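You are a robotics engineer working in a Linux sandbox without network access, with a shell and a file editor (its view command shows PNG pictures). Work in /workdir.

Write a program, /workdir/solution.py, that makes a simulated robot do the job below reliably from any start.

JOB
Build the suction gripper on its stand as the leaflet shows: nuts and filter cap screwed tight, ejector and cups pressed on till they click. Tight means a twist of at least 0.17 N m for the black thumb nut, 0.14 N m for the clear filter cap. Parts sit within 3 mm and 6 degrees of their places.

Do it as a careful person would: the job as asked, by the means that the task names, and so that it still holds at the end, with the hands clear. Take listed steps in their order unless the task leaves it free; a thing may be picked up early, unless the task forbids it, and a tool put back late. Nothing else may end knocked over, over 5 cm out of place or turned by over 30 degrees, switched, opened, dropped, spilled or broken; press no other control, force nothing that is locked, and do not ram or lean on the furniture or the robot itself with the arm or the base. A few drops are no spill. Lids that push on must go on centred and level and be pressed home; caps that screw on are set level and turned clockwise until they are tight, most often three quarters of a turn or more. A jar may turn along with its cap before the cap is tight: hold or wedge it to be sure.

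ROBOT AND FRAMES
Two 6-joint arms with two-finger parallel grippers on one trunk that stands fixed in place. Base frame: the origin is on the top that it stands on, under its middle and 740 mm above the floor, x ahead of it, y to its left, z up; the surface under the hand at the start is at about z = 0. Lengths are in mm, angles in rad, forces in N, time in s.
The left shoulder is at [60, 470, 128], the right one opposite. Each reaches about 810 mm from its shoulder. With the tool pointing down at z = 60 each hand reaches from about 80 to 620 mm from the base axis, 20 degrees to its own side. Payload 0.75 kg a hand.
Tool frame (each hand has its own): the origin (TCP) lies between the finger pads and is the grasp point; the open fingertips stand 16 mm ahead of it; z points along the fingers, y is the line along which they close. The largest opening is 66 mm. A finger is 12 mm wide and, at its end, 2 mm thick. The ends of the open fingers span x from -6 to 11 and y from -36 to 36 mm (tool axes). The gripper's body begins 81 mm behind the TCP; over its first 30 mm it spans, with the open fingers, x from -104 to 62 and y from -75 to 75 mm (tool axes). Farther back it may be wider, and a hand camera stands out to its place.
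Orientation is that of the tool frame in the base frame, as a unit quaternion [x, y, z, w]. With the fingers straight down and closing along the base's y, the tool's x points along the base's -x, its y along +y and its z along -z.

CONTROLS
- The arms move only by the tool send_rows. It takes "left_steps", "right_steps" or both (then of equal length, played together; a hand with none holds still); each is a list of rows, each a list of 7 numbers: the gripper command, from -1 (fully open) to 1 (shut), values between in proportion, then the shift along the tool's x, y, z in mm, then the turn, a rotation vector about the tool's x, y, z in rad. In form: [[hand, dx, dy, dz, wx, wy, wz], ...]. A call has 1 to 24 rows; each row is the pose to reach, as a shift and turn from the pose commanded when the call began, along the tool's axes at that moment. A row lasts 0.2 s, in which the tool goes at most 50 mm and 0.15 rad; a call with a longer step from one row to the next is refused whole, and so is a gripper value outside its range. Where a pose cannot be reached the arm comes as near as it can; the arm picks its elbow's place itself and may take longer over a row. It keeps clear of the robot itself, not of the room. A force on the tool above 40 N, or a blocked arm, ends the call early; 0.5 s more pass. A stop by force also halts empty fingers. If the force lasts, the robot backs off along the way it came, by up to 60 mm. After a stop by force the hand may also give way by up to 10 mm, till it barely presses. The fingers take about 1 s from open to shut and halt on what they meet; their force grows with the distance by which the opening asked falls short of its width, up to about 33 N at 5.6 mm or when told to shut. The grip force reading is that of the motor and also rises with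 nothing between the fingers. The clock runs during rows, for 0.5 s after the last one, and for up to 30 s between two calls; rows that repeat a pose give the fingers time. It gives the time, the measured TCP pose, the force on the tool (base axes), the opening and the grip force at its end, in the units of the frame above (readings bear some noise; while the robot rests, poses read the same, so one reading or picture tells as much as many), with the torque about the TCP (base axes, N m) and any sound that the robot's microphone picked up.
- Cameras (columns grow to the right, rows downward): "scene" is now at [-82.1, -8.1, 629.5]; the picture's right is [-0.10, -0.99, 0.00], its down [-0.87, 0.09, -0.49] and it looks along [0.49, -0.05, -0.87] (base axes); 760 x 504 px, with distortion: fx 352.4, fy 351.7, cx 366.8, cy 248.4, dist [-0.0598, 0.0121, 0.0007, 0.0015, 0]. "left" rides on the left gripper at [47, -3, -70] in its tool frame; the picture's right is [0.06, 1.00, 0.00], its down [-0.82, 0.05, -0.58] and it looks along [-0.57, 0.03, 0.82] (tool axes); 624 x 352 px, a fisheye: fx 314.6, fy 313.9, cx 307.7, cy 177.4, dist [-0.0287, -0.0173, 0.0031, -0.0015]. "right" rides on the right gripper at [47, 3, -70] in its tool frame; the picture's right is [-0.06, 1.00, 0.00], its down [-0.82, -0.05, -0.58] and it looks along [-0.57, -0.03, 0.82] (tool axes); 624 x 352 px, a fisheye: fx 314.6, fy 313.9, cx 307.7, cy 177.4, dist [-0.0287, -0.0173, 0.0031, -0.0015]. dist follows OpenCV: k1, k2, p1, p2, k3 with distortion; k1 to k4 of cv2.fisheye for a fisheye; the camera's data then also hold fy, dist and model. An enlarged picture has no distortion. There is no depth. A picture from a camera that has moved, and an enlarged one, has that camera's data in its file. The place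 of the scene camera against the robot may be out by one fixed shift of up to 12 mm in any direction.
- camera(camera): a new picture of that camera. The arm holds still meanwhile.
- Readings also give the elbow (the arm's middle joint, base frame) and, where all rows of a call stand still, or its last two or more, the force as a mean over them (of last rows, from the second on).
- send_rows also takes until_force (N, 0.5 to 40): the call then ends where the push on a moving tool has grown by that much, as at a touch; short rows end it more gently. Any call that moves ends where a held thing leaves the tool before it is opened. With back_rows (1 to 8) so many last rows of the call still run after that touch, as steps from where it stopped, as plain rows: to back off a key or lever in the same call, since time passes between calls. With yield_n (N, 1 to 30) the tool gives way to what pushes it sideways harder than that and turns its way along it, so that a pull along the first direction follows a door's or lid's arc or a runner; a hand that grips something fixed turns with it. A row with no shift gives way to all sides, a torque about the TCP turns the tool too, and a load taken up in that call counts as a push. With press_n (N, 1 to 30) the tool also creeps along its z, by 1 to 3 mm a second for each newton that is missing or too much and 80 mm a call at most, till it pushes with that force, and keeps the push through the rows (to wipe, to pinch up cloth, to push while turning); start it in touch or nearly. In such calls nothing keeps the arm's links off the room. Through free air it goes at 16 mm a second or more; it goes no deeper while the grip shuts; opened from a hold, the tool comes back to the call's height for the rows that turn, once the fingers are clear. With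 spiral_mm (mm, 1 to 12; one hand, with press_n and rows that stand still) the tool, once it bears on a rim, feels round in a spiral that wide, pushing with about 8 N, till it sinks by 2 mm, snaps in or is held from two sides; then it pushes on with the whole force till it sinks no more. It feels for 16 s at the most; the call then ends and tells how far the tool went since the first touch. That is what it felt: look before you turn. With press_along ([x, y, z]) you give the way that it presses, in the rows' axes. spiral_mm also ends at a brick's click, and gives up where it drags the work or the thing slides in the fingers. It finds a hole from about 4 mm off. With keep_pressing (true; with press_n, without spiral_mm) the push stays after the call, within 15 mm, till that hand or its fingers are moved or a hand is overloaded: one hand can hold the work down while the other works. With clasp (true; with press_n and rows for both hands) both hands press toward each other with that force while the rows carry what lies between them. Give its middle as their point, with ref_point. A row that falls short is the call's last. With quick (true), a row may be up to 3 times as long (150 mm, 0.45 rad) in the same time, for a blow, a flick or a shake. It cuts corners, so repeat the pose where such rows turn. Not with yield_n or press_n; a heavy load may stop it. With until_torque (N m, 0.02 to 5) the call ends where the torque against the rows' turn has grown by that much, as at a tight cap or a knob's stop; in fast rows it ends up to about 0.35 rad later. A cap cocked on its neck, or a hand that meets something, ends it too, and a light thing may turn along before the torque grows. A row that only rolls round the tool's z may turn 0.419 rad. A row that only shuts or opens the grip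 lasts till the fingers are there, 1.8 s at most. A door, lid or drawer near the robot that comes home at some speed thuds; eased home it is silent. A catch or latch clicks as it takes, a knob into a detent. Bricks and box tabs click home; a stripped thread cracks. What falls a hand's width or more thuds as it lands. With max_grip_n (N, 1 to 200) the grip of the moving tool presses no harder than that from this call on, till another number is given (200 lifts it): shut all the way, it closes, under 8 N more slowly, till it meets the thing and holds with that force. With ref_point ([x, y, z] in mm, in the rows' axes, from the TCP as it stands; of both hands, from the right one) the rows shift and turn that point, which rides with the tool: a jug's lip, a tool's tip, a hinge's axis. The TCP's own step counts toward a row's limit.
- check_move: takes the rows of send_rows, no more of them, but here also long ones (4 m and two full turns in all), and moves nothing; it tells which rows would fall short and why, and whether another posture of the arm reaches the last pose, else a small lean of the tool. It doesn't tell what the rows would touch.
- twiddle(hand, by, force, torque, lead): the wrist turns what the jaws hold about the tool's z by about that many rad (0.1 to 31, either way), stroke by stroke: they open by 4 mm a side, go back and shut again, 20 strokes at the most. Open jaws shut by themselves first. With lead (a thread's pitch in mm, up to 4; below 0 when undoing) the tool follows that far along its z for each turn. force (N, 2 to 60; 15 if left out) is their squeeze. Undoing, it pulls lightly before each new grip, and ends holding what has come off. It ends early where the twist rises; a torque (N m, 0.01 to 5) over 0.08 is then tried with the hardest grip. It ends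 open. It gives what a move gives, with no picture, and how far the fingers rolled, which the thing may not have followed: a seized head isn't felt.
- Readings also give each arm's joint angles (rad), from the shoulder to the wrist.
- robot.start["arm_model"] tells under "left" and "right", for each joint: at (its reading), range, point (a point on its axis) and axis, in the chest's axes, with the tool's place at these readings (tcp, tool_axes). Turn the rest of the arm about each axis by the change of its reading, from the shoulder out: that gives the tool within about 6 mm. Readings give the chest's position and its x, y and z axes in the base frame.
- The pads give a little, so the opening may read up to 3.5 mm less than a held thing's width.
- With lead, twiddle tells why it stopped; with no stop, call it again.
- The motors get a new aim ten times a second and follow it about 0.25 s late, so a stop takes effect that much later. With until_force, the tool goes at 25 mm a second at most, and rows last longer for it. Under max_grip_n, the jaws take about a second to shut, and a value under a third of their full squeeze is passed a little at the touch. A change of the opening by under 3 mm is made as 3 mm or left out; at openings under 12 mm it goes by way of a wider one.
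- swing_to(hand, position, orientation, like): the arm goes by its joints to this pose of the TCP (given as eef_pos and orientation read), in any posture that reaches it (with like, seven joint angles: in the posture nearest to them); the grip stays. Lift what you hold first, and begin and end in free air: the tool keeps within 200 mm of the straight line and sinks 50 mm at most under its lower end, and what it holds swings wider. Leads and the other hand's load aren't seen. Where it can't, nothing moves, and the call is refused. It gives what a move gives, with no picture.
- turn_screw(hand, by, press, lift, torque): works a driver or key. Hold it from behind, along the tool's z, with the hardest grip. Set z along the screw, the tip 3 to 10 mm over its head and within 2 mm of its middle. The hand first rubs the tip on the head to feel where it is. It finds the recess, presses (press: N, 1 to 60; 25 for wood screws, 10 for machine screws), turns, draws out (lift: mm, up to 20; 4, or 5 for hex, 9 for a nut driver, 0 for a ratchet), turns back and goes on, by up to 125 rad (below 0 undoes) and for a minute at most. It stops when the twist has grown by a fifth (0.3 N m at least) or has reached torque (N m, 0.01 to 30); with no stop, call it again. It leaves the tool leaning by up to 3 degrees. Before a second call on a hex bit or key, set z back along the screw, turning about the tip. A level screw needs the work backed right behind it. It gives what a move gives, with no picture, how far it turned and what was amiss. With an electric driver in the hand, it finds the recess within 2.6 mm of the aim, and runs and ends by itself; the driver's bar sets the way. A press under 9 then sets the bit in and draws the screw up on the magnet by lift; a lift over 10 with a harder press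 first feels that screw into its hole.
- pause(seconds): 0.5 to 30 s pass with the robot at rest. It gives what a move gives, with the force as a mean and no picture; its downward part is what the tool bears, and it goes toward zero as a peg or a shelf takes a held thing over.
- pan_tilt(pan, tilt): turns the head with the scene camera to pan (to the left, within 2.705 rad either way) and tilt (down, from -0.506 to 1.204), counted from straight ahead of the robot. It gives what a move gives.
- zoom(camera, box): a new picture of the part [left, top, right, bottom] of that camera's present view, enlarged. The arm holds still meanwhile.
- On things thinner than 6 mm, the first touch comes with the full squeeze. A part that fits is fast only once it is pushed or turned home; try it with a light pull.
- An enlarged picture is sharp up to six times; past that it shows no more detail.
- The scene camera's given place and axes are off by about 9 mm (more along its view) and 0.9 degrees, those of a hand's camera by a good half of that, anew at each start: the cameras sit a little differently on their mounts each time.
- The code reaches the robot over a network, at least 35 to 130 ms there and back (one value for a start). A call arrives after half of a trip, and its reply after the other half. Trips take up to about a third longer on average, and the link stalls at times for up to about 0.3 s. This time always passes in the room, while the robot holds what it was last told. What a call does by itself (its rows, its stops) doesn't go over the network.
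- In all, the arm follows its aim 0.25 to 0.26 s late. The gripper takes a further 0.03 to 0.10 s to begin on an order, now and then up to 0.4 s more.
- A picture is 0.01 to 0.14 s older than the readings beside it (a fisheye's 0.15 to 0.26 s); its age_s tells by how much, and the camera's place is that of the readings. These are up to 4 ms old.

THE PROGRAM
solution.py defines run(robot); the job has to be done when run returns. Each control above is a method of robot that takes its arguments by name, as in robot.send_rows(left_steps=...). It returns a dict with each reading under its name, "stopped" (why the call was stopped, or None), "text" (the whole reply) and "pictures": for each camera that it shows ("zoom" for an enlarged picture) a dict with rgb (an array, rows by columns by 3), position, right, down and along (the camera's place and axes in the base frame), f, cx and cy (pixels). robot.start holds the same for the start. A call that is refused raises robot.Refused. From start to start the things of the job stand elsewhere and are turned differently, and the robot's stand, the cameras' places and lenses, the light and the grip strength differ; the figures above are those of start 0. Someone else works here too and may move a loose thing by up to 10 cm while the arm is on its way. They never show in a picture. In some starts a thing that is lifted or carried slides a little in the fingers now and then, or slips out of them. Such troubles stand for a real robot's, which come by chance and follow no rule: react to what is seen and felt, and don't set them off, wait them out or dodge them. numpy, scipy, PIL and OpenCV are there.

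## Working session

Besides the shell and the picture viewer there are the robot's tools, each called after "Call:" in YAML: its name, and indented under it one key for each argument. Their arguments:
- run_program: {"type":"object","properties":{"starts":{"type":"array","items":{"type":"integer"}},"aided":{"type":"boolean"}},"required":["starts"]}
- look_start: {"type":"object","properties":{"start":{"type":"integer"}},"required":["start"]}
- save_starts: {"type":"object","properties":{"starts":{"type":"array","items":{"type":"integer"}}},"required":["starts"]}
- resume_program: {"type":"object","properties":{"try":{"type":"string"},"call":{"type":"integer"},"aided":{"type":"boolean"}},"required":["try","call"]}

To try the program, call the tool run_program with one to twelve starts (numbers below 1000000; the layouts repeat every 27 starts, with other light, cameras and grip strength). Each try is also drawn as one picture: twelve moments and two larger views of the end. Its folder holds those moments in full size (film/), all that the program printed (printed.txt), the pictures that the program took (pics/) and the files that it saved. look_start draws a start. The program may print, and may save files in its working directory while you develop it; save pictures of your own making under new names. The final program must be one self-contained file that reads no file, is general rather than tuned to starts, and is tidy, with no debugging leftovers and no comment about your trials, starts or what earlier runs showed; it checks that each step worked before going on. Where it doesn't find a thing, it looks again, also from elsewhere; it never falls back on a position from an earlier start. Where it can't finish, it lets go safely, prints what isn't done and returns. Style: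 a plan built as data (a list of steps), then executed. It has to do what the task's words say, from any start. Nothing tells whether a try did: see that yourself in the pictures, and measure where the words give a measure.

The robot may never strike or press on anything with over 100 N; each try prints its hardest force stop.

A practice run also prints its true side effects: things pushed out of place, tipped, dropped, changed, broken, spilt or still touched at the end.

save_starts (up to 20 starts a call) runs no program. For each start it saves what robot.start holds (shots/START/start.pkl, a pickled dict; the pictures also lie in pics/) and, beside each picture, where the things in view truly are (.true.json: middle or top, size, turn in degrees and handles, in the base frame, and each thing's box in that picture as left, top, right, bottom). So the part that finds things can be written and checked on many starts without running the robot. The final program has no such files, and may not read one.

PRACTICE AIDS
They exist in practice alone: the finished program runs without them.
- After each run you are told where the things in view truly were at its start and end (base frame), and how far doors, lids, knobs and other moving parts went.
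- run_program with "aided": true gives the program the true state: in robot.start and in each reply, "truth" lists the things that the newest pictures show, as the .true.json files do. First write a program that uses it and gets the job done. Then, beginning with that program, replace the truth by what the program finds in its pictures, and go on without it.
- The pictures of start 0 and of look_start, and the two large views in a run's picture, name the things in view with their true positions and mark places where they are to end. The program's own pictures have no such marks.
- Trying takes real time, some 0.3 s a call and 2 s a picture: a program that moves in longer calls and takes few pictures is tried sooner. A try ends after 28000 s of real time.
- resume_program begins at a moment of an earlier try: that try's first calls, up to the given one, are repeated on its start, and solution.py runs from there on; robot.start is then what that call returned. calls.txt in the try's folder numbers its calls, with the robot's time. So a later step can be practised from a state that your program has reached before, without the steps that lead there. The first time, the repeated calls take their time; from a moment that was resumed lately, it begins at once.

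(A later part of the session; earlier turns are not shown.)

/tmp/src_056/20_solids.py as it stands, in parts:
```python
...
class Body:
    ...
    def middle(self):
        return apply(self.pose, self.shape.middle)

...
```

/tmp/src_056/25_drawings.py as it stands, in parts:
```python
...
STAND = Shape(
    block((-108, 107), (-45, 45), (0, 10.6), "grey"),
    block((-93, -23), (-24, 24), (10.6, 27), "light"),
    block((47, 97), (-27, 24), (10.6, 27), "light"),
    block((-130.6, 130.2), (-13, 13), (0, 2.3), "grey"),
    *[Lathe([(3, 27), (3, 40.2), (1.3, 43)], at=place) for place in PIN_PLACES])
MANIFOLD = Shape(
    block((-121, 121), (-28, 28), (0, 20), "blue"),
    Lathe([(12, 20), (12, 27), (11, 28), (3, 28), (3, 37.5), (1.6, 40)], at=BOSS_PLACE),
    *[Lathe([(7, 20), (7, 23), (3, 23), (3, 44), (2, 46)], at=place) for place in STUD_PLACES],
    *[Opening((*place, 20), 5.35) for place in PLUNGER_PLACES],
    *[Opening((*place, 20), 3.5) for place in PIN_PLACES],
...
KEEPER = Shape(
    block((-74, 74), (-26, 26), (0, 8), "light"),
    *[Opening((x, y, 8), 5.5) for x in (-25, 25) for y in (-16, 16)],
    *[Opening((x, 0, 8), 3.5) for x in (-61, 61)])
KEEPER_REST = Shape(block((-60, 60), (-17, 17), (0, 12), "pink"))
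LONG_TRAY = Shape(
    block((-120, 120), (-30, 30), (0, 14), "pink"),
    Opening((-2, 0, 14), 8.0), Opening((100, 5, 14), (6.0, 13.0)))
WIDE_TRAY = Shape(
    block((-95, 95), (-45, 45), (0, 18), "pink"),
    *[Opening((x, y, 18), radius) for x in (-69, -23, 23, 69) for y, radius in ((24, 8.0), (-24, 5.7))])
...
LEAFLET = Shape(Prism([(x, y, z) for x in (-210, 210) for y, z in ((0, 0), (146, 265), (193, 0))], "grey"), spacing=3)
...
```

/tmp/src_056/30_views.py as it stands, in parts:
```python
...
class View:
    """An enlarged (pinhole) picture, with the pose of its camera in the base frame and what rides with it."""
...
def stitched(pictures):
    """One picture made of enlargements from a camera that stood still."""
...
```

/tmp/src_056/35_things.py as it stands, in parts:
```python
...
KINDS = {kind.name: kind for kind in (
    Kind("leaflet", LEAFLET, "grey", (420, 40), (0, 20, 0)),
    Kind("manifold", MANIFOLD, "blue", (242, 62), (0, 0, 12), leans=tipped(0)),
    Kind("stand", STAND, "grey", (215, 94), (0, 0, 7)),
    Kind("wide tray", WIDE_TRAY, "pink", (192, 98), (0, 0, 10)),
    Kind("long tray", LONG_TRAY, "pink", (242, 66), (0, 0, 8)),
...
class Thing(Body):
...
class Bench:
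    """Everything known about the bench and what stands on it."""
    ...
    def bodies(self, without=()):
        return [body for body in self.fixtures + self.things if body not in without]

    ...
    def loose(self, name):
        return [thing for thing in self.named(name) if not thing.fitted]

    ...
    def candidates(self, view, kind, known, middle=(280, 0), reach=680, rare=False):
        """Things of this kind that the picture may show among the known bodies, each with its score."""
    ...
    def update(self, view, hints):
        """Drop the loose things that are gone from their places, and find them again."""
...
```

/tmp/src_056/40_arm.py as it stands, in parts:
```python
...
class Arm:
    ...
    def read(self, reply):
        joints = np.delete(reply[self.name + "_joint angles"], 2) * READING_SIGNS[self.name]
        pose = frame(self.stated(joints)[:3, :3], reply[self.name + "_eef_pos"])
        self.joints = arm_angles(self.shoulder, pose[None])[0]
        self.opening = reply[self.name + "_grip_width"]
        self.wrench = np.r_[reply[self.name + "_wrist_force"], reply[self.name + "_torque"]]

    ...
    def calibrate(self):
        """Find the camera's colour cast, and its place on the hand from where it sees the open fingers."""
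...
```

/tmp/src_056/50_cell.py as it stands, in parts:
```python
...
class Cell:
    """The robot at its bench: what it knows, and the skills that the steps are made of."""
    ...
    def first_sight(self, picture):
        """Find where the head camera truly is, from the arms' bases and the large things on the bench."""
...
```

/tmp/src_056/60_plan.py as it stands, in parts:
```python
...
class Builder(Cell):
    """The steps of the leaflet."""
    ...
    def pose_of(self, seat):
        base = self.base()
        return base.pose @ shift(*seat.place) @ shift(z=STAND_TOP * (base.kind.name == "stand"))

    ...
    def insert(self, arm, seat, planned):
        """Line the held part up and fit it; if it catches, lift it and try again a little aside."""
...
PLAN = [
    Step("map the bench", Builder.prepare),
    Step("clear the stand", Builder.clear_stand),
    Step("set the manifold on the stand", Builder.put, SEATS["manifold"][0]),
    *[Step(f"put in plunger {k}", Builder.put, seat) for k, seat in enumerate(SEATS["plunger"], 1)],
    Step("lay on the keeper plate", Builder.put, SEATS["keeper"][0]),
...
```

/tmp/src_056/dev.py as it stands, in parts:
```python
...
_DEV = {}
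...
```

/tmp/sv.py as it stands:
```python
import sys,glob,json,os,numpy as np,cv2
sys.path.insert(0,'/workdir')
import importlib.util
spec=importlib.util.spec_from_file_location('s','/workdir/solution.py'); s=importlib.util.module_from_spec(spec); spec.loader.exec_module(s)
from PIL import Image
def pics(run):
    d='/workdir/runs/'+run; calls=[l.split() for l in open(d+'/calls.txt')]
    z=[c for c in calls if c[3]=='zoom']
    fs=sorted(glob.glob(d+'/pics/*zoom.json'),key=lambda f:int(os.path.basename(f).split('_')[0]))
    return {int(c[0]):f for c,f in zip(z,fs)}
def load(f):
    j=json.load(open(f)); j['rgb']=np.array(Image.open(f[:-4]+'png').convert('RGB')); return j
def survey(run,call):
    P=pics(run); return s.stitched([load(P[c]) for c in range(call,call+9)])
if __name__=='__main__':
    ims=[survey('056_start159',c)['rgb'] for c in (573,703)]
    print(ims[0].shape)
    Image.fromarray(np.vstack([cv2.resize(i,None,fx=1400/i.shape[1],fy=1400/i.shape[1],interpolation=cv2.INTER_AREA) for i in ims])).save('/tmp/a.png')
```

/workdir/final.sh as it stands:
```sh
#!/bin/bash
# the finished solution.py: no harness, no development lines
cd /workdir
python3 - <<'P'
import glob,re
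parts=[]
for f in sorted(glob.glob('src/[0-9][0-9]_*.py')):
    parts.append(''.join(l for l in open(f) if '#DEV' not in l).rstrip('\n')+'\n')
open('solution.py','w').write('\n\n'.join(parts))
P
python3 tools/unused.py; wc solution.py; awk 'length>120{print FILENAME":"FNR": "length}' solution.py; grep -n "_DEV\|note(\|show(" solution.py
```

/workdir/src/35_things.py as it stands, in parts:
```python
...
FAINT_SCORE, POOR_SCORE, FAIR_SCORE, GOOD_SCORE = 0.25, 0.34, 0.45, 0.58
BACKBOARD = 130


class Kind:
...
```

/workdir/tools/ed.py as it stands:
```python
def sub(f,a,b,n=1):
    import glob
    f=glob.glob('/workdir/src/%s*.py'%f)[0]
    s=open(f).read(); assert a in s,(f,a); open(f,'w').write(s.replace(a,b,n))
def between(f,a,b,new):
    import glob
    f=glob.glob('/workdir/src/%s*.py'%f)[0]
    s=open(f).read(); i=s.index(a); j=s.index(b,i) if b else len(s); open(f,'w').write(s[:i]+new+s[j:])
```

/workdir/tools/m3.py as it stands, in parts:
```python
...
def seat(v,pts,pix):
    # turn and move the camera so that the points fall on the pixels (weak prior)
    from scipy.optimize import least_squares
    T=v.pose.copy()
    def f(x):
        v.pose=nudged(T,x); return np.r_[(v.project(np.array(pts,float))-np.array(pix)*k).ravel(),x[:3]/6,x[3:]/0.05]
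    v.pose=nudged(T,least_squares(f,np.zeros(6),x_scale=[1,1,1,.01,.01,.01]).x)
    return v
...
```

View /tmp/a.png

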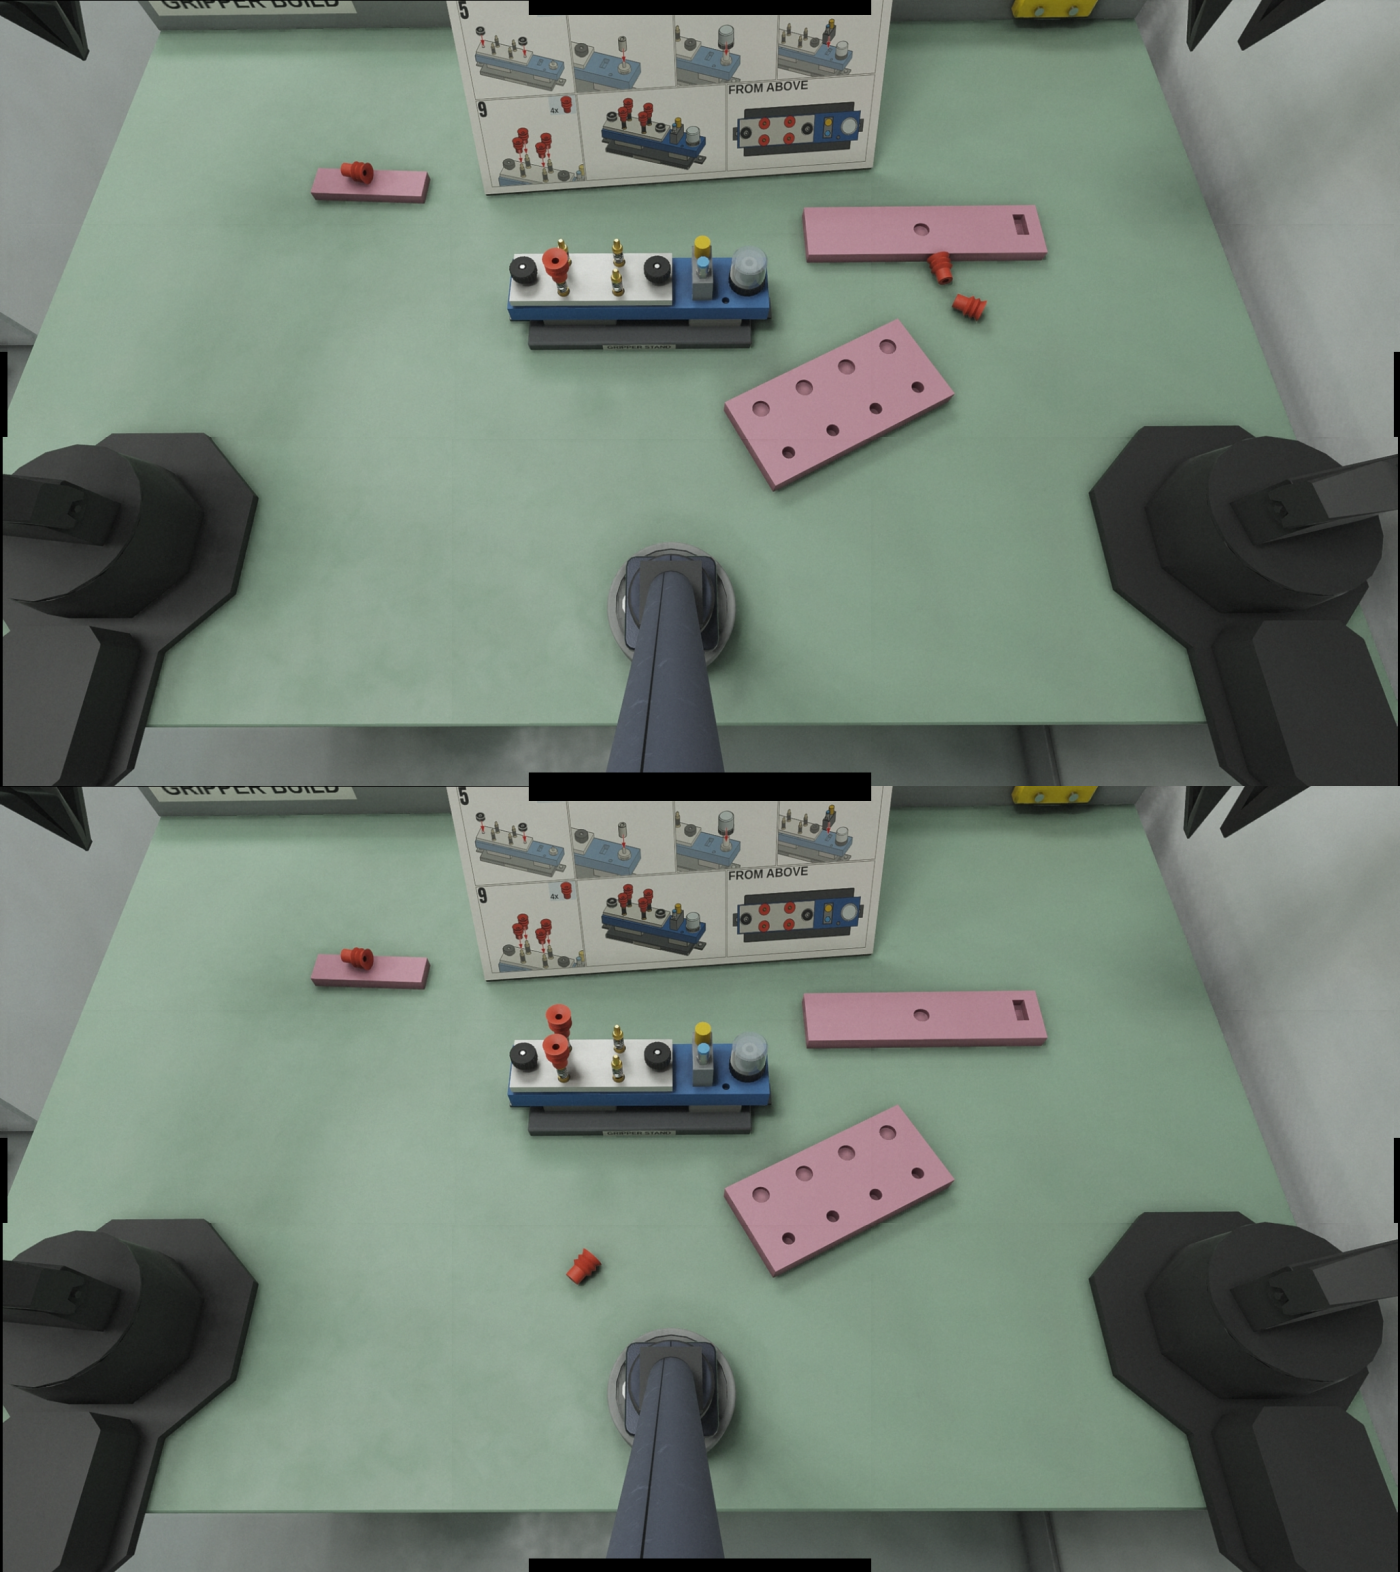

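```bash
cd /workdir && cat > /tmp/t1.py <<'E'
import sys; sys.path.insert(0,'/tmp')
from sv import *
import types,time
cell=s.Cell.__new__(s.Cell); cell.bench=s.Bench(); cell.head=None
v=cell.first_sight(survey('056_start159',4)); cell.bench.update(v,())
print([(t.kind.name,round(t.score,2),t.middle.round().tolist()) for t in cell.bench.things])
b=cell.bench
b.things=[t for t in b.things if t.kind.name in('leaflet','stand','wide tray','long tray')]
v=s.View(survey('056_start159',573),*cell.head)
t=time.time()
for c in b.candidates(v,s.KINDS['cup'],b.bodies()): print(round(c.score,2),c.middle.round(1))
print(time.time()-t)
E
python3 /tmp/t1.py; grep -n "slabs\|KEEPER_REST" src/*.py
```

```text
[('leaflet', 0.95, [551.0, -4.0, 133.0]), ('manifold', 0.95, [157.0, 181.0, 23.0]), ('stand', 0.76, [294.0, 29.0, 21.0]), ('wide tray', 0.99, [187.0, -154.0, 9.0]), ('long tray', 0.95, [379.0, -260.0, 7.0]), ('keeper', 0.76, [451.0, 323.0, 16.0]), ('filter', 0.71, [439.0, -252.0, 11.0]), ('ejector', 0.7, [271.0, -352.0, 9.0]), ('nut', 0.69, [279.0, 26.0, 18.0]), ('plunger', 0.68, [479.0, -339.0, 28.0]), ('cup', 0.67, [166.0, 21.0, 11.0]), ('nut', 0.66, [162.0, -242.0, 7.0]), ('plunger', 0.65, [399.0, -44.0, 28.0]), ('plunger', 0.64, [297.0, -205.0, 28.0]), ('plunger', 0.64, [310.0, -165.0, 28.0]), ('cup', 0.63, [332.0, -272.0, 11.0]), ('cup', 0.59, [290.0, -291.0, 11.0]), ('cup', 0.58, [379.0, -160.0, 25.0]), ('cap', 0.58, [340.0, -447.0, 18.0])]
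0.64 [ 332.1 -272.    10.5]
0.6 [ 289.5 -291.    10.5]
0.6 [317.2 108.2  40.5]
0.6632909774780273
src/25_drawings.py:26:KEEPER_REST = Shape(block((-60, 60), (-17, 17), (0, 12), "pink"))
src/35_things.py:180:        slabs = [body for body in known if isinstance(body, Thing) and not body.kind.small]
src/35_things.py:181:        ground = Relief(slabs)
src/35_things.py:182:        tops = {round(body.pose[2, 3] + solid.corners[:, 2].max()) for body in slabs
src/35_things.py:185:        screens = [body for body in (*known, *view.covers) if body not in slabs or body.kind.name == "leaflet"]
src/50_cell.py:83:            bench.fixtures.append(Body(KEEPER_REST, raised(keeper.pose, -keeper.kind.lift)))
src/dev.py:57:    B.fixtures += [Body(KEEPER_REST, p) for p in st['rests']]
```

```bash
cd /workdir && python3 - <<'E'
exec(open('tools/ed.py').read())
sub('35','''        slabs = [body for body in known if isinstance(body, Thing) and not body.kind.small]
''','''        slabs = [body for body in known if body.shape in SLABS]
''')
sub('35','''if body not in slabs or body.kind.name == "leaflet"]''','''if body not in slabs or body.shape is LEAFLET]''')
sub('35','''BACKBOARD = 130
''','''BACKBOARD = 130
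SLABS = (STAND, MANIFOLD, KEEPER, KEEPER_REST, LONG_TRAY, WIDE_TRAY, LEAFLET)
''')
E
./final.sh; python3 /tmp/t1.py
```

```text
unused arg edges eye
unused arg edges step
unused arg hides eye
unbound set()
  2181  13907 113400 solution.py
[('leaflet', 0.95, [551.0, -4.0, 133.0]), ('manifold', 0.95, [157.0, 181.0, 23.0]), ('stand', 0.76, [294.0, 29.0, 21.0]), ('wide tray', 0.99, [187.0, -154.0, 9.0]), ('long tray', 0.95, [379.0, -260.0, 7.0]), ('keeper', 0.76, [451.0, 323.0, 16.0]), ('filter', 0.71, [439.0, -252.0, 11.0]), ('ejector', 0.7, [271.0, -352.0, 9.0]), ('nut', 0.69, [278.0, 26.0, 19.0]), ('plunger', 0.68, [479.0, -339.0, 28.0]), ('cup', 0.67, [166.0, 21.0, 11.0]), ('nut', 0.66, [162.0, -242.0, 7.0]), ('plunger', 0.65, [399.0, -44.0, 28.0]), ('plunger', 0.64, [297.0, -205.0, 28.0]), ('plunger', 0.64, [310.0, -165.0, 28.0]), ('cup', 0.63, [332.0, -272.0, 11.0]), ('cup', 0.59, [290.0, -291.0, 11.0]), ('cup', 0.58, [379.0, -160.0, 25.0]), ('cap', 0.58, [340.0, -447.0, 18.0])]
0.64 [ 332.1 -272.    10.5]
0.6 [ 289.5 -291.    10.5]
0.67 [453.8 331.8  24.5]
0.6 [317.2 108.2  40.5]
0.9750964641571045
```

```bash
cd /workdir && cat src/40_arm.py
```

```text
# ---------------------------------------------------------------- arms

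UPPER_ARM, UPPER_ARM_BEND = np.hypot(59.55, 300), np.arctan2(59.55, 300)
FOREARM, WRIST_TO_TCP = 300.0, 199.75
WIDEST, FINGERTIPS = 66.0, 16.0
SHOULDERS = {"left": np.array([60.0, 470.0, 128.0]), "right": np.array([60.0, -470.0, 128.0])}
READING_SIGNS = {"left": np.array([-1, 1, 1, -1, 1, -1]), "right": np.ones(6)}
JOINTS_LOW = np.array([-2.9, -1.6, 0.3, -2.2, 0.25, -2.9])
JOINTS_HIGH = np.array([2.9, 1.12, 2.8, 2.2, 2.08, 2.9])
LAG_LOW = np.array([-10, -32, -26, -10, -12, -13]) / 1000
LAG_HIGH = np.array([10, 14, 14, 10, 12, 13]) / 1000
SLACK = np.array([19, 44, 38, 17, 16, 18]) / 1000
DEAD_BAND = np.array([10, 24, 17, 7, 6, 7]) / 1000
JOINT_STIFFNESS = np.array([88, 245, 235, 57, 78, 10])
FINGERS_DOWN = np.diag([-1.0, 1.0, -1.0])
WIDE, CLOSE = 0.096, 0.212
STEP, LIGHT_PUSH, FIRM_PUSH = 4.5, 5.0, 11.0
SOFT_GRIP, FULL_GRIP = 10, 200


def arm_layout(shoulder, joints):
    """Tool poses, elbows and wrists for rows of joint angles."""
    waist, upper, lower = joints[:, :1], joints[:, 1:2] + UPPER_ARM_BEND, joints[:, 1:2] + joints[:, 2:3]
    outward = np.c_[np.cos(waist), np.sin(waist), 0 * waist]
    elbows = shoulder + UPPER_ARM * (np.sin(upper) * outward + np.cos(upper) * UP)
    wrists = elbows + FOREARM * (np.sin(lower) * outward + np.cos(lower) * UP)
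    turns = Rotation.from_euler("ZY", np.c_[waist, lower - np.pi / 2]) * Rotation.from_euler("XYX", joints[:, 3:])
    poses = np.tile(np.eye(4), (len(joints), 1, 1))
    poses[:, :3, :3] = turns.as_matrix() @ rot_y(np.pi / 2)
    poses[:, :3, 3] = wrists + WRIST_TO_TCP * poses[:, :3, 2]
    return poses, elbows, wrists


def arm_angles(shoulder, poses):
    """Joint angles, elbow up, for rows of tool poses; a pose out of reach gives a straight elbow."""
    x, y, z = (poses[:, :3, 3] - WRIST_TO_TCP * poses[:, :3, 2] - shoulder).T
    span, lean, waist = np.sqrt(x * x + y * y + z * z), np.arctan2(np.hypot(x, y), z), np.arctan2(y, x)
    upper, lower = (np.arccos(np.clip((a * a + span * span - b * b) / (2 * a * span), -1, 1))
                    for a, b in ((UPPER_ARM, FOREARM), (FOREARM, UPPER_ARM)))
    forearm = Rotation.from_euler("ZY", np.c_[waist, lean + lower - np.pi / 2]).as_matrix()
    m = forearm.transpose(0, 2, 1) @ poses[:, :3, :3] @ rot_y(-np.pi / 2)
    return np.c_[waist, lean - upper - UPPER_ARM_BEND, upper + lower + UPPER_ARM_BEND,
                 np.arctan2(m[:, 1, 0], -m[:, 2, 0]), np.arccos(np.clip(m[:, 0, 0], -1, 1)),
                 np.arctan2(m[:, 0, 1], m[:, 0, 2])]


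def in_range(joints):
    return ((joints > JOINTS_LOW) & (joints < JOINTS_HIGH)).all(-1)


def grip_for(width):
    return float(np.clip(1 - 2 * width / WIDEST, -1, 1))


class Trouble(Exception):
    """Something didn't go as expected."""


class NoWay(Trouble):
    """The arm can't get there without touching something."""


class Arm:
    """One arm: its readings, its commanded joints, and what the cameras have taught about its errors."""

    def __init__(self, robot, name):
        self.robot, self.name, self.shoulder = robot, name, SHOULDERS[name]
        self.read(robot.start)
        self.aim, self.grip, self.back, self.bearing = self.joints, -1.0, SLACK, SLACK
        self.stated_mount = inverse(self.stated(self.joints)) @ camera_pose(robot.start["pictures"][name])
        self.mount, self.balance = self.stated_mount, np.ones(3)
        self.errors = np.zeros(14)
        self.doubt = np.diag(np.array([0.035, 0.015, 0.015, 0.06, 0.06, 0.06, 0.003, 0.003,
                                       1.0, 1.0, 1.0, 0.008, 0.008, 0.008]) ** 2)
        self.fix, self.taught_at = np.eye(4), np.zeros(6)
        self.part, self.hold, self.taken_at, self.clicked = None, None, 0.0, False
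        self.sketch, self.sketched_at = None, 0.0

    @property
    def laden(self):
        return self.part is not None and not self.part.kind.small

    def read(self, reply):
        joints = np.delete(reply[self.name + "_joint angles"], 2) * READING_SIGNS[self.name]
        pose = frame(self.stated(joints)[:3, :3], reply[self.name + "_eef_pos"])
        self.joints = arm_angles(self.shoulder, pose[None])[0]
        self.opening = reply[self.name + "_grip_width"]
        self.wrench = np.r_[reply[self.name + "_wrist_force"], reply[self.name + "_torque"]]

    def stated(self, joints):
        """The tool pose as the robot states it."""
        return arm_layout(self.shoulder, joints[None])[0][0]

    @staticmethod
    def bending(joints, errors):
        """True minus read joint angles: fixed offsets, and a sag that grows with the reach."""
        reach = np.sin(joints[:, 1:2] + UPPER_ARM_BEND) + np.sin(joints[:, 1:2] + joints[:, 2:3]) - 1.4
        return errors[:6] + reach * np.r_[0, errors[6:8], 0, 0, 0]

    def layout(self, joints, errors=None):
        """True tool poses, elbows and wrists for rows of read joint angles."""
        errors = self.errors if errors is None else errors
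        poses, elbows, wrists = arm_layout(self.shoulder, joints + self.bending(joints, errors))
        return self.fix @ poses @ nudged(np.eye(4), errors[8:]), elbows, wrists

    def pose(self, joints=None):
        return self.layout((self.joints if joints is None else joints)[None])[0][0]

    def solve(self, poses):
        """The joint readings at which the tool truly stands at these poses."""
        flanges = inverse(self.fix) @ np.reshape(poses, (-1, 4, 4)) @ inverse(nudged(np.eye(4), self.errors[8:]))
        joints = arm_angles(self.shoulder, flanges)
        return (joints - self.bending(joints, self.errors)).reshape(np.shape(poses)[:-2] + (6,))

    def camera_doubt(self):
        """How the camera's pose depends on the errors, and its covariance along its own axes."""
        nudges = self.errors + 1e-5 * np.eye(len(self.errors))
        camera = self.pose() @ self.mount
        slopes = np.array([offset(self.layout(self.joints[None], e)[0][0] @ self.mount, camera) for e in nudges]).T
        slopes /= 1e-5
        play = 4.0 if self.laden else 1.0
        return slopes, slopes @ self.doubt @ slopes.T + np.linalg.inv(stiffness([1.0] * 3 + [0.25] * 3)) * play

    def learn(self, camera, information):
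        """Take in where a picture has shown the camera to be."""
        slopes, spread = self.camera_doubt()
        gain = self.doubt @ slopes.T @ np.linalg.inv(spread)
        if not self.laden and np.abs(self.joints - self.taught_at).max() > 0.2:
            self.taught_at = self.joints
            self.errors = self.errors + gain @ offset(camera, self.pose() @ self.mount)
            self.doubt = self.doubt - gain @ (spread - np.linalg.inv(information)) @ gain.T
        self.fix = camera @ inverse(self.pose() @ self.mount)

    def call(self, control, **arguments):
        reply = getattr(self.robot, control)(**arguments)
        self.read(reply)
        self.clicked |= any(sound in reply.get("heard", "") for sound in ("click", "snap"))
        if reply["stopped"]:
            self.aim = self.joints
        gone = "left the tool" in (reply["stopped"] or "") or self.opening < 0.6 * self.taken_at
        if self.part and gone and not self.clicked:
            part, self.part = self.part, None
            part.lost = True
            raise Trouble(f"the {part.kind.name} slipped out of the fingers")
        return reply

    def follow(self, path, **options):
        """Command these joint angles row by row. Returns the last reply."""
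        rows = []
        for before, after in zip([self.aim, *path], path):
            step = offset(self.stated(after), self.stated(before))
            rows += list(np.linspace(before, after, int(max(norm(step[:3]) / 46, norm(step[3:]) / 0.145)) + 2)[1:])
        for first in range(0, len(rows), 24):
            stretch, origin = np.array(rows[first:first + 24]), self.stated(self.aim)
            steps = [[self.grip, *offset(pose, origin).tolist()] for pose in arm_layout(self.shoulder, stretch)[0]]
            reply = self.call("send_rows", **{self.name + "_steps": steps}, **options)
            if reply["stopped"]:
                return reply
            self.aim = stretch[-1]
        self.aim = self.joints + np.clip(self.aim - self.joints, LAG_LOW, LAG_HIGH)
        return reply

    def sweep(self, corners, pace):
        """Rows along straight stretches in joint space that ease in and out; pace is in mm a row."""
        corners = np.array([self.aim, *corners])
        fine = np.vstack([np.linspace(a, b, 40, endpoint=False) for a, b in zip(corners, corners[1:])] + [corners[-1]])
        poses = arm_layout(self.shoulder, fine)[0]
        turns = Rotation.from_matrix(poses[1:, :3, :3] @ poses[:-1, :3, :3].transpose(0, 2, 1)).magnitude()
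        lengths = np.max([np.linalg.norm(np.diff(poses[:, :3, 3], axis=0), axis=1) / pace, turns / 0.14], 0)
        way = np.r_[0, np.cumsum(lengths + 1e-9)]
        count = int(way[-1]) + 2
        steps = np.minimum(np.minimum(np.arange(count) + 1, np.arange(count, 0, -1)) / 2, 1)
        marks = np.cumsum(steps) / steps.sum() * way[-1]
        return list(np.array([np.interp(marks, way, column) for column in fine.T]).T)

    def line(self, start, end):
        """Joint angles along a straight line between two true poses."""
        move = gap(end, start)
        shares = np.linspace(0, 1, int(norm(move[:3]) / 15) + 2)[1:]
        return self.solve([frame(rot(move[3:] * s) @ start[:3, :3], start[:3, 3] + move[:3] * s) for s in shares])

    def come_down(self, corners, pace):
        """Sweep along these joint angles, and end with every joint bearing against its friction as self.back says."""
        rows, self.bearing = self.sweep([*corners[:-1], corners[-1] + self.back], pace), self.back
        return self.follow([*rows, *(corners[-1] + self.back * share for share in (0.8, 0.55, 0.3, 0.1, 0))])

    def bear_for(self, pose):
        """Let each joint bear the way that it turns when the tool sinks on this pose."""
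        rise = self.solve(raised(pose, 12)) - self.solve(pose)
        ways = np.where(np.abs(rise) > 0.003, np.sign(rise), [1, -1, -1, 1, 1, 1])
        self.back = ways * np.maximum(np.abs(rise), SLACK)

    def settle(self, pose, within=0.9):
        """Come down again and again on a true pose, correcting the command, till the tool stands there."""
        for gain in (1.0, 0.7, 0.5):
            if norm(gap(self.pose(), pose) * [1, 1, 0.25, 30, 30, 15]) < within:
                break
            self.come_down([self.aim + gain * (self.solve(pose) - self.joints)], 15)
            note('   settle', deg6(gap(self.pose(), pose)))  #DEV

    def glide(self, pose, pace=6, **options):
        """Go straight to a true pose; the command of a joint that has to turn round first crosses its dead band."""
        path = self.line(self.pose(), pose)
        ways = path[-1] - self.joints
        turning = (ways * self.bearing > 0) & (np.abs(ways) > 0.006)
        lag = self.aim - self.joints + turning * np.sign(ways) * DEAD_BAND
        self.bearing = np.where(turning, -self.bearing, self.bearing)
        rows = self.sweep([self.joints + lag, *(path + lag)], pace)
        return self.follow([*rows, rows[-1]], **options)

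    def slopes(self):
        """How the tool shifts and turns with each joint."""
        return np.array([gap(self.pose(self.joints + 1e-5 * row), self.pose()) / 1e-5 for row in np.eye(6)])

    def lead(self, wrench):
        """How far the joints' commands have to lead for the tool to press with this force and torque."""
        return self.slopes() @ (wrench / [1000, 1000, 1000, 1, 1, 1]) / JOINT_STIFFNESS

    def lower(self, way):
        """Go straight down by about this way, step by step, till the tool is held up; then take the load off."""
        top, lag, stalls = self.pose(), self.aim - self.joints, 0
        for asked in np.arange(1, way / STEP + 6) * STEP:
            before, aim = self.pose()[2, 3], self.solve(raised(top, -asked)) + lag
            stopped = self.follow([(self.aim + aim) / 2, aim, aim])["stopped"]
            note('   lower', asked, deg6(gap(self.pose(), top)), self.wrench[:3])  #DEV
            stalls = stalls + 1 if before - self.pose()[2, 3] < STEP / 3 else 0
            held_up = stopped or stalls > 2 or self.wrench[2] > (LIGHT_PUSH if stalls else FIRM_PUSH)
            if held_up or top[2, 3] - self.pose()[2, 3] > way + STEP:
                break
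        self.follow([self.joints + lag] * 2)

    def rise(self, height, pace=12):
        """Go straight up by this height, or at least by most of it."""
        top = raised(self.pose(), height)
        for _ in range(3):
            if self.pose()[2, 3] > top[2, 3] - max(height / 4, 2) or self.glide(top, pace)["stopped"]:
                break

    def feel_round(self):
        """Bear down lightly and lead the tool round in a spiral, by the wrist alone. Returns whether it sank."""
        height, lag = self.pose()[2, 3], self.aim - self.joints
        centre = self.aim + self.lead(np.r_[-LIGHT_PUSH * UP, 0, 0, 0])
        sway, turns = np.linalg.pinv(self.slopes()[3:, [0, 1, 5]])[:2], np.linspace(0, 2, 21)
        for radius in (1, 3, 5):
            spiral = (radius + turns)[:, None] * np.c_[np.cos(2 * np.pi * turns), np.sin(2 * np.pi * turns)]
            self.follow([centre, *(centre + np.pad(spiral @ sway, ((0, 0), (3, 0)))), centre, centre])
            note('   circle', self.part.kind.name, radius, self.pose()[2, 3] - height, self.wrench[:3])  #DEV
            if self.pose()[2, 3] < height - 2:
                self.follow([self.joints + lag] * 2)
                return True
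        return False

    def press(self, force):
        """Lead the command of each joint on, till the tool bears straight down with this force and no other."""
        pose = self.pose()  #DEV
        lead = self.lead(self.wrench - np.r_[force * UP, 0, 0, 0])
        self.follow([self.aim + share * lead for share in (0.3, 0.6, 0.8, 1, 1, 1, 1)])
        note('   press', force, self.wrench[:3], deg6(gap(self.pose(), pose)), self.opening, 'SNAP' * self.clicked)  #DEV

    def roll(self, angle, pace=0.4, rest=0, **options):
        """Turn the last joint alone, by so many rad a row, and stand still for so many rows."""
        marks = [*np.linspace(0, angle, int(abs(angle) / pace) + 2)[1:], *[angle] * rest]
        self.aim = self.aim + np.eye(6)[5] * angle
        steps = [[self.grip, 0, 0, 0, 0, 0, float(mark)] for mark in marks]
        return self.call("send_rows", **{self.name + "_steps": steps}, **options)

    def screw(self, last, torque):
        """Turn the last joint on to this angle; where it stalls, turn on bit by bit till it bears this torque.

        Returns the torque that it bore in the end.
        """
        reply, twists = self.roll(last - self.aim[5], 0.3, until_torque=0.1), [0.0] * 3
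        while reply["stopped"] and len(twists) < 20 and np.mean(twists[-3:]) < torque and self.aim[5] < JOINTS_HIGH[5]:
            self.roll(0.05, rest=3)
            twists.append(self.wrench[5])
        note('  stroke', self.joints[5], self.opening, np.array(twists[3:]) * 100)  #DEV
        return float(np.mean(twists[-3:]))

    def unscrew(self, first, last):
        """Turn what is between the open fingers back by one stroke."""
        opening = self.opening
        self.roll(last - self.aim[5])
        self.set_opening(0)
        self.roll(first - self.aim[5], 0.3)
        self.set_opening(opening)

    def set_opening(self, width, **options):
        self.grip = grip_for(width)
        return self.follow([self.aim] * 2, **options)

    def take(self, thing, point, across):
        """Note that the pads have closed on this point of the thing, and have squared it to them."""
        hold = inverse(self.pose()) @ thing.pose
        point, squaring = apply(hold, point), frame(swing(hold[:3, :3] @ across, [0, 1, 0]))
        self.hold = shift(point[0], 0, point[2]) @ squaring @ shift(*-point) @ hold
        self.part, self.taken_at, self.sketch, self.clicked = thing, self.opening, None, False
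        thing.origin = thing.pose

    def look(self, trim):
        """An enlarged picture from the hand's camera, with this share cut off at either side."""
        height, width = self.robot.start["pictures"][self.name]["rgb"].shape[:2]
        box = [round(trim * width), 0, round((1 - trim) * width), height]
        picture = self.robot.zoom(camera=self.name, box=box)["pictures"]["zoom"]
        view = View(picture, self.pose() @ self.mount, self.balance)
        view.riders = [Body(hand_shape(round(self.opening)), inverse(self.mount))]
        if self.part:
            self.part.pose = self.pose() @ self.hold
        return view

    def calibrate(self):
        """Find the camera's colour cast, and its place on the hand from where it sees the open fingers."""
        self.balance = np.ones(3)
        self.balance = self.look(WIDE).white_balance()
        view = self.look(WIDE)
        view.pose, view.riders = self.stated_mount, []
        fingers = Body(hand_shape(round(self.opening)), np.eye(4))
        result, _ = locate(view, [fingers], view, stiffness((5.5, 5.5, 5.5, 0.5, 0.5, 0.5)))
        note('mount', self.name, result, deg6(gap(view.pose, self.stated_mount)), self.balance)  #DEV
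        if result > GOOD_SCORE:
            self.mount = view.pose
        return result > GOOD_SCORE
```

```bash
cd /workdir && cat src/dev.py; cat build.sh; ls exp | tail -20
```

```text
# ---- development harness
import pickle as _pickle, time as _time, traceback as _tb, os as _os, json as _json
cv2.setNumThreads(1)
np.set_printoptions(linewidth=220, suppress=True, precision=1)
class Recorder:
    def __init__(s, robot):
        s._r = robot; s.start = robot.start; s.Refused = robot.Refused; s.n = 0; s.t = 0; s.truth = None
        s._f = open('rec.pkl', 'wb'); _pickle.dump(robot.start, s._f)
    def __getattr__(s, name):
        def call(**kw):
            s.n += 1
            r = getattr(s._r, name)(**kw); s.t = r.get('time', s.t); s.truth = r.get('truth', s.truth)
            d = dict(r); d['pictures'] = {k: {a: b for a, b in v.items() if a != 'rgb'} for k, v in r['pictures'].items()}
            _pickle.dump((s.n, name, kw, d), s._f); s._f.flush()
            if r.get('stopped'): note('STOPPED', name, r['stopped'])
            extra = [l for l in r['text'].split('\n') if l and not l.startswith(('time', 'left_', 'right_', 'chest', 'head', 'left joints', 'right joints'))]
            if extra and name not in ('zoom', 'camera'): note('TEXT', name, ' / '.join(extra)[:600])
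            return r
        return call
_DEV = {}
def note(*a):
    if 'log' not in _DEV: _DEV['log'] = open('log.txt', 'w')
    R = _DEV.get('robot')
    print('[%d %.0fs c%.0f]' % (R.n, R.t, _time.process_time()) if R else '', *[('%.2f' % x if isinstance(x, (float, np.floating)) else x) for x in a], file=_DEV['log'], flush=True)
def show(view, bodies, tag):
    im = np.clip(view.rgb[:, :, ::-1], 0, 255).astype(np.uint8).copy()
    for b in bodies:
        P, uv, n, pt = view.edges(b, bodies, 9.0)
        if not len(P): continue
        pl, st = view.steps_across(uv, n, 3); ok = ((np.abs(pl) < 1.2) & (st > 0)).any(1)
        for u, o in zip(uv, ok): cv2.circle(im, tuple((u * 16).astype(int)), 16, (0, 255, 0) if o else (255, 0, 255), -1, cv2.LINE_AA, 4)
    _os.makedirs('dbg', exist_ok=True); n = _DEV['robot'].n
    cv2.putText(im, '%d %s' % (n, tag), (5, 22), 0, 0.7, (0, 255, 255), 2)
    cv2.imwrite('dbg/%04d_%s.jpg' % (n, tag.replace(' ', '_')), im)
    with open('views.pkl', 'ab') as f: _pickle.dump((n, tag, view.pose, [(r.pose) for r in view.riders], [(b.kind.name, b.pose) for b in bodies if isinstance(b, Thing)]), f)
def _plain(a): return {k: (v.__dict__ if isinstance(v, Sketch) else v) for k, v in a.__dict__.items() if k not in ('robot', 'part')}
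def deg6(g): return np.asarray(g) * [1, 1, 1, 57.3, 57.3, 57.3]
def checkpoint(builder, number):
    B = builder.bench; R = _DEV['robot']
    st = dict(step=number, call=R.n, time=R.t, pictures={k: v for k, v in R.start['pictures'].items()} if number == 0 else None, head=builder.head, low=B.low, high=B.high,
              rests=[b.pose for b in B.fixtures[3:]], things=[(t.kind.name, t.pose, t.fitted, t.score) for t in B.things],
              seated=[(tuple(s)[:2], B.things.index(t)) for s, t in builder.seated.items() if t in B.things],
              arms=[_plain(a) for a in builder.arms])
    if _DEV.get('pictures') and st['pictures'] is None and not _DEV.get('saved'): st['pictures'] = _DEV['pictures']
    _DEV['saved'] = True
    with open('states.pkl', 'ab') as f: _pickle.dump(st, f)
def resume(builder):
    _DEV['builder'] = builder
    if not _RESUME: return 0
    run, step, call = _RESUME; f = open('/workdir/runs/%s/states.pkl' % run, 'rb'); S = []
    while True:
        try: S.append(_pickle.load(f))
        except EOFError: break
    st = [s for s in S if s['step'] == step and s['call'] >= call][0]; B = builder.bench
    _DEV['robot'].n = st['call']
    builder.head, B.low, B.high = st['head'], st['low'], st['high']
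    B.fixtures += [Body(KEEPER_REST, p) for p in st['rests']]
    for n, p, fitted, sc in st['things']:
        t = Thing(KINDS[n], p); t.fitted, t.score = fitted, sc; B.things.append(t)
    seats = [s for group in SEATS.values() for s in group]; builder.done = set(PLAN[:step]); builder.begun = {s.seat for s in PLAN[:step] if s.seat}
    for (name, place), k in st['seated']:
        builder.seated[min((s for s in seats if s.part == name), key=lambda s: norm(np.subtract(s.place, place)))] = B.things[k]
    for a, d in zip(builder.arms, st['arms']):
        a.__dict__.update(d); a.sketch = None; was = a.joints; a.read(_DEV['now']); a.aim = a.joints
        note('resumed', a.name, deg6(gap(a.pose(), a.pose(was))))
    return step
_run = run
def run(robot):
    _DEV['robot'] = R = Recorder(robot)
    if _RESUME:
        _DEV['now'] = robot.start
        _DEV['pictures'] = _pickle.load(open('/workdir/runs/%s/states.pkl' % _RESUME[0], 'rb'))['pictures']
        R.start = _pickle.load(open('/workdir/runs/%s/rec.pkl' % _RESUME[0], 'rb')); R.start['pictures'] = _DEV['pictures']
    try: _run(R)
    except Exception: note(_tb.format_exc()); print(_tb.format_exc()[-150:])
def _snapshot(builder, arm):
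    B = builder.bench
    return dict(call=_DEV['robot'].n, arm=arm.name, head=builder.head, low=B.low, high=B.high, rests=[b.pose for b in B.fixtures[3:]],
                things=[(t.kind.name, t.pose, t.fitted, t.score) for t in B.things], held=B.things.index(arm.part) if arm.part in B.things else None,
                arms=[_plain(a) for a in builder.arms])
_look = Arm.look
def _look_and_dump(arm, trim):
    view = _look(arm, trim)
    if 'builder' in _DEV:
        with open('looks.pkl', 'ab') as f: _pickle.dump(_snapshot(_DEV['builder'], arm), f)
    return view
Arm.look = _look_and_dump
def true(thing, base=None):
    """the true middle less the believed one (against the base's, if given), and the true tilt"""
    T = _DEV['robot'].truth or []
    def near(t):
        c = [x for x in T if t.kind.name in x['name'].split() and 'holder' not in x['name'] and not (t.kind.name == 'filter' and 'cap' in x['name'])]
        return min(c, key=lambda x: norm(x['centre'] - t.middle)) if c else None
    x = near(thing)
    if x is None: return ''
    d = x['centre'] - thing.middle
    if base is not None:
        b = near(base) or _DEV.get(base.kind.name)
        if b is None: return ''
        _DEV[base.kind.name] = b; d = d - (b['centre'] - base.middle) * [1, 1, 0]
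    return 'TRUE%+.1f,%+.1f,%+.1f/t%d~%d' % (*d, x['tilt'], np.degrees(np.arccos(np.clip(thing.pose[2, 2], -1, 1))))
#!/bin/bash
# build.sh [run step]  -> development solution.py
cd /workdir
{ for f in src/[0-9][0-9]_*.py; do cat $f; echo; echo; done; if [ -n "$1" ]; then echo "_RESUME = ('$1', $2, ${3:-0})"; else echo "_RESUME = None"; fi; cat src/dev.py; cat ${EXTRA:-/dev/null}; } > solution.py
python3 -c "import ast;ast.parse(open('/workdir/solution.py').read())" && python3 -m pyflakes solution.py 2>/dev/null | head
e4.py
e5.py
e6.py
e7.py
e8.py
e9.py
inj.py
lean_a.py
lean_b.py
mid.py
push.py
self.py
stuck.py
t1.py
t2.py
t3.py
t4.py
t5.py
upto11.py
upto7.py
```

```bash
cd /workdir && cat > exp/rest.py <<'E'
def _survey(run, call):
    import glob, json
    from PIL import Image
    d = '/workdir/runs/' + run; calls = [l.split() for l in open(d + '/calls.txt')]
    z = [c for c in calls if c[3] == 'zoom']
    fs = sorted(glob.glob(d + '/pics/*zoom.json'), key=lambda f: int(_os.path.basename(f).split('_')[0]))
    P = {int(c[0]): f for c, f in zip(z, fs)}; out = []
    for c in range(call, call + 9):
        j = json.load(open(P[c])); j['rgb'] = np.array(Image.open(P[c][:-4] + 'png').convert('RGB')); out.append(j)
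    return stitched(out)
def resume(builder):
    _DEV['builder'] = builder; B = builder.bench
    builder.first_sight(_survey('056_start159', 4))
    B.things = [t for t in B.things if t.kind.name not in ('manifold', 'keeper')]
    for step in PLAN[:17]:
        builder.done.add(step)
        if step.action is Builder.put:
            t = Thing(KINDS[step.seat.part], builder.pose_of(step.seat)); t.fitted = True
            B.things.append(t); builder.seated[step.seat] = t; builder.begun.add(step.seat)
    builder.survey()
    for arm in reversed(builder.arms): builder.calibrate(arm)
    for t in B.loose('cup'):
        if t.middle[1] < 200: t.fitted = True
    builder.done |= set(PLAN[18:20])
_run2 = run
def run(robot):
    pics = {}
    for n in ('scene', 'left', 'right'): pics[n] = robot.camera(camera=n)['pictures'][n]
    robot.start['pictures'] = pics
    _run2(robot)
E
EXTRA=exp/rest.py ./build.sh
```

```text
(no output)
```

Call:
resume_program:
  try: "056_start159"
  call: 572

```text
start 159: the program ran to its end; ended at 1195 s after 110 calls; force stops 0; side effects: none; picture: runs/057_start159/film.png
truly, at the start (base frame, mm): blue manifold middle [158.0, 182.0, 23.0], turned -116.0 degrees; keeper plate middle [452.0, 323.0, 16.0], turned -93.0 degrees; white filter middle [440.0, -253.0, 11.0], turned 13.0 degrees; brass plunger middle [298.0, -205.0, 28.0], turned 165.0 degrees; brass plunger middle [311.0, -165.0, 28.0], turned 57.0 degrees; brass plunger middle [400.0, -44.0, 28.0], turned -40.0 degrees; brass plunger middle [480.0, -339.0, 28.0], turned 146.0 degrees; black thumb nut middle [163.0, -243.0, 8.0], turned 178.0 degrees; black thumb nut middle [279.0, 26.0, 20.0], turned -82.0 degrees; clear filter cap middle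 [341.0, -447.0, 18.0], turned 81.0 degrees; vacuum ejector middle [273.0, -353.0, 9.0], turned 107.0 degrees; red suction cup middle [380.0, -160.0, 24.0], turned 67.0 degrees; red suction cup middle [291.0, -291.0, 10.0], turned 96.0 degrees; red suction cup middle [167.0, 22.0, 10.0], turned -30.0 degrees; red suction cup middle [333.0, -272.0, 10.0], turned -175.0 degrees; keeper rest middle [452.0, 323.0, 6.0], turned -93.0 degrees
truly, at the end (base frame, mm): blue manifold middle [295.0, 29.0, 51.0], turned -90.0 degrees; keeper plate middle [295.0, 72.0, 55.0], turned 90.0 degrees; white filter middle [295.0, -72.0, 67.0], turned -139.0 degrees; brass plunger middle [279.0, 47.0, 64.0], turned -120.0 degrees; brass plunger middle [279.0, 97.0, 64.0], turned 152.0 degrees; brass plunger middle [311.0, 97.0, 64.0], turned 35.0 degrees; brass plunger middle [311.0, 47.0, 64.0], turned 109.0 degrees; black thumb nut middle [295.0, 11.0, 66.0], turned -157.0 degrees; black thumb nut middle [296.0, 133.0, 67.0], turned 70.0 degrees; clear filter cap middle [295.0, -72.0, 66.0], turned 95.0 degrees; vacuum ejector middle [294.0, -30.0, 69.0], turned -90.0 degrees; red suction cup middle [279.0, 97.0, 95.0], turned -164.0 degrees; red suction cup middle [291.0, -291.0, 10.0], turned 96.0 degrees; red suction cup middle [311.0, 97.0, 96.0], turned 74.0 degrees; red suction cup middle [333.0, -272.0, 10.0], turned -175.0 degrees; keeper rest middle [454.0, 322.0, 6.0], turned -95.0 degrees
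press on cup 2: the cup slipped out of the fingers
The suction gripper is built.
```

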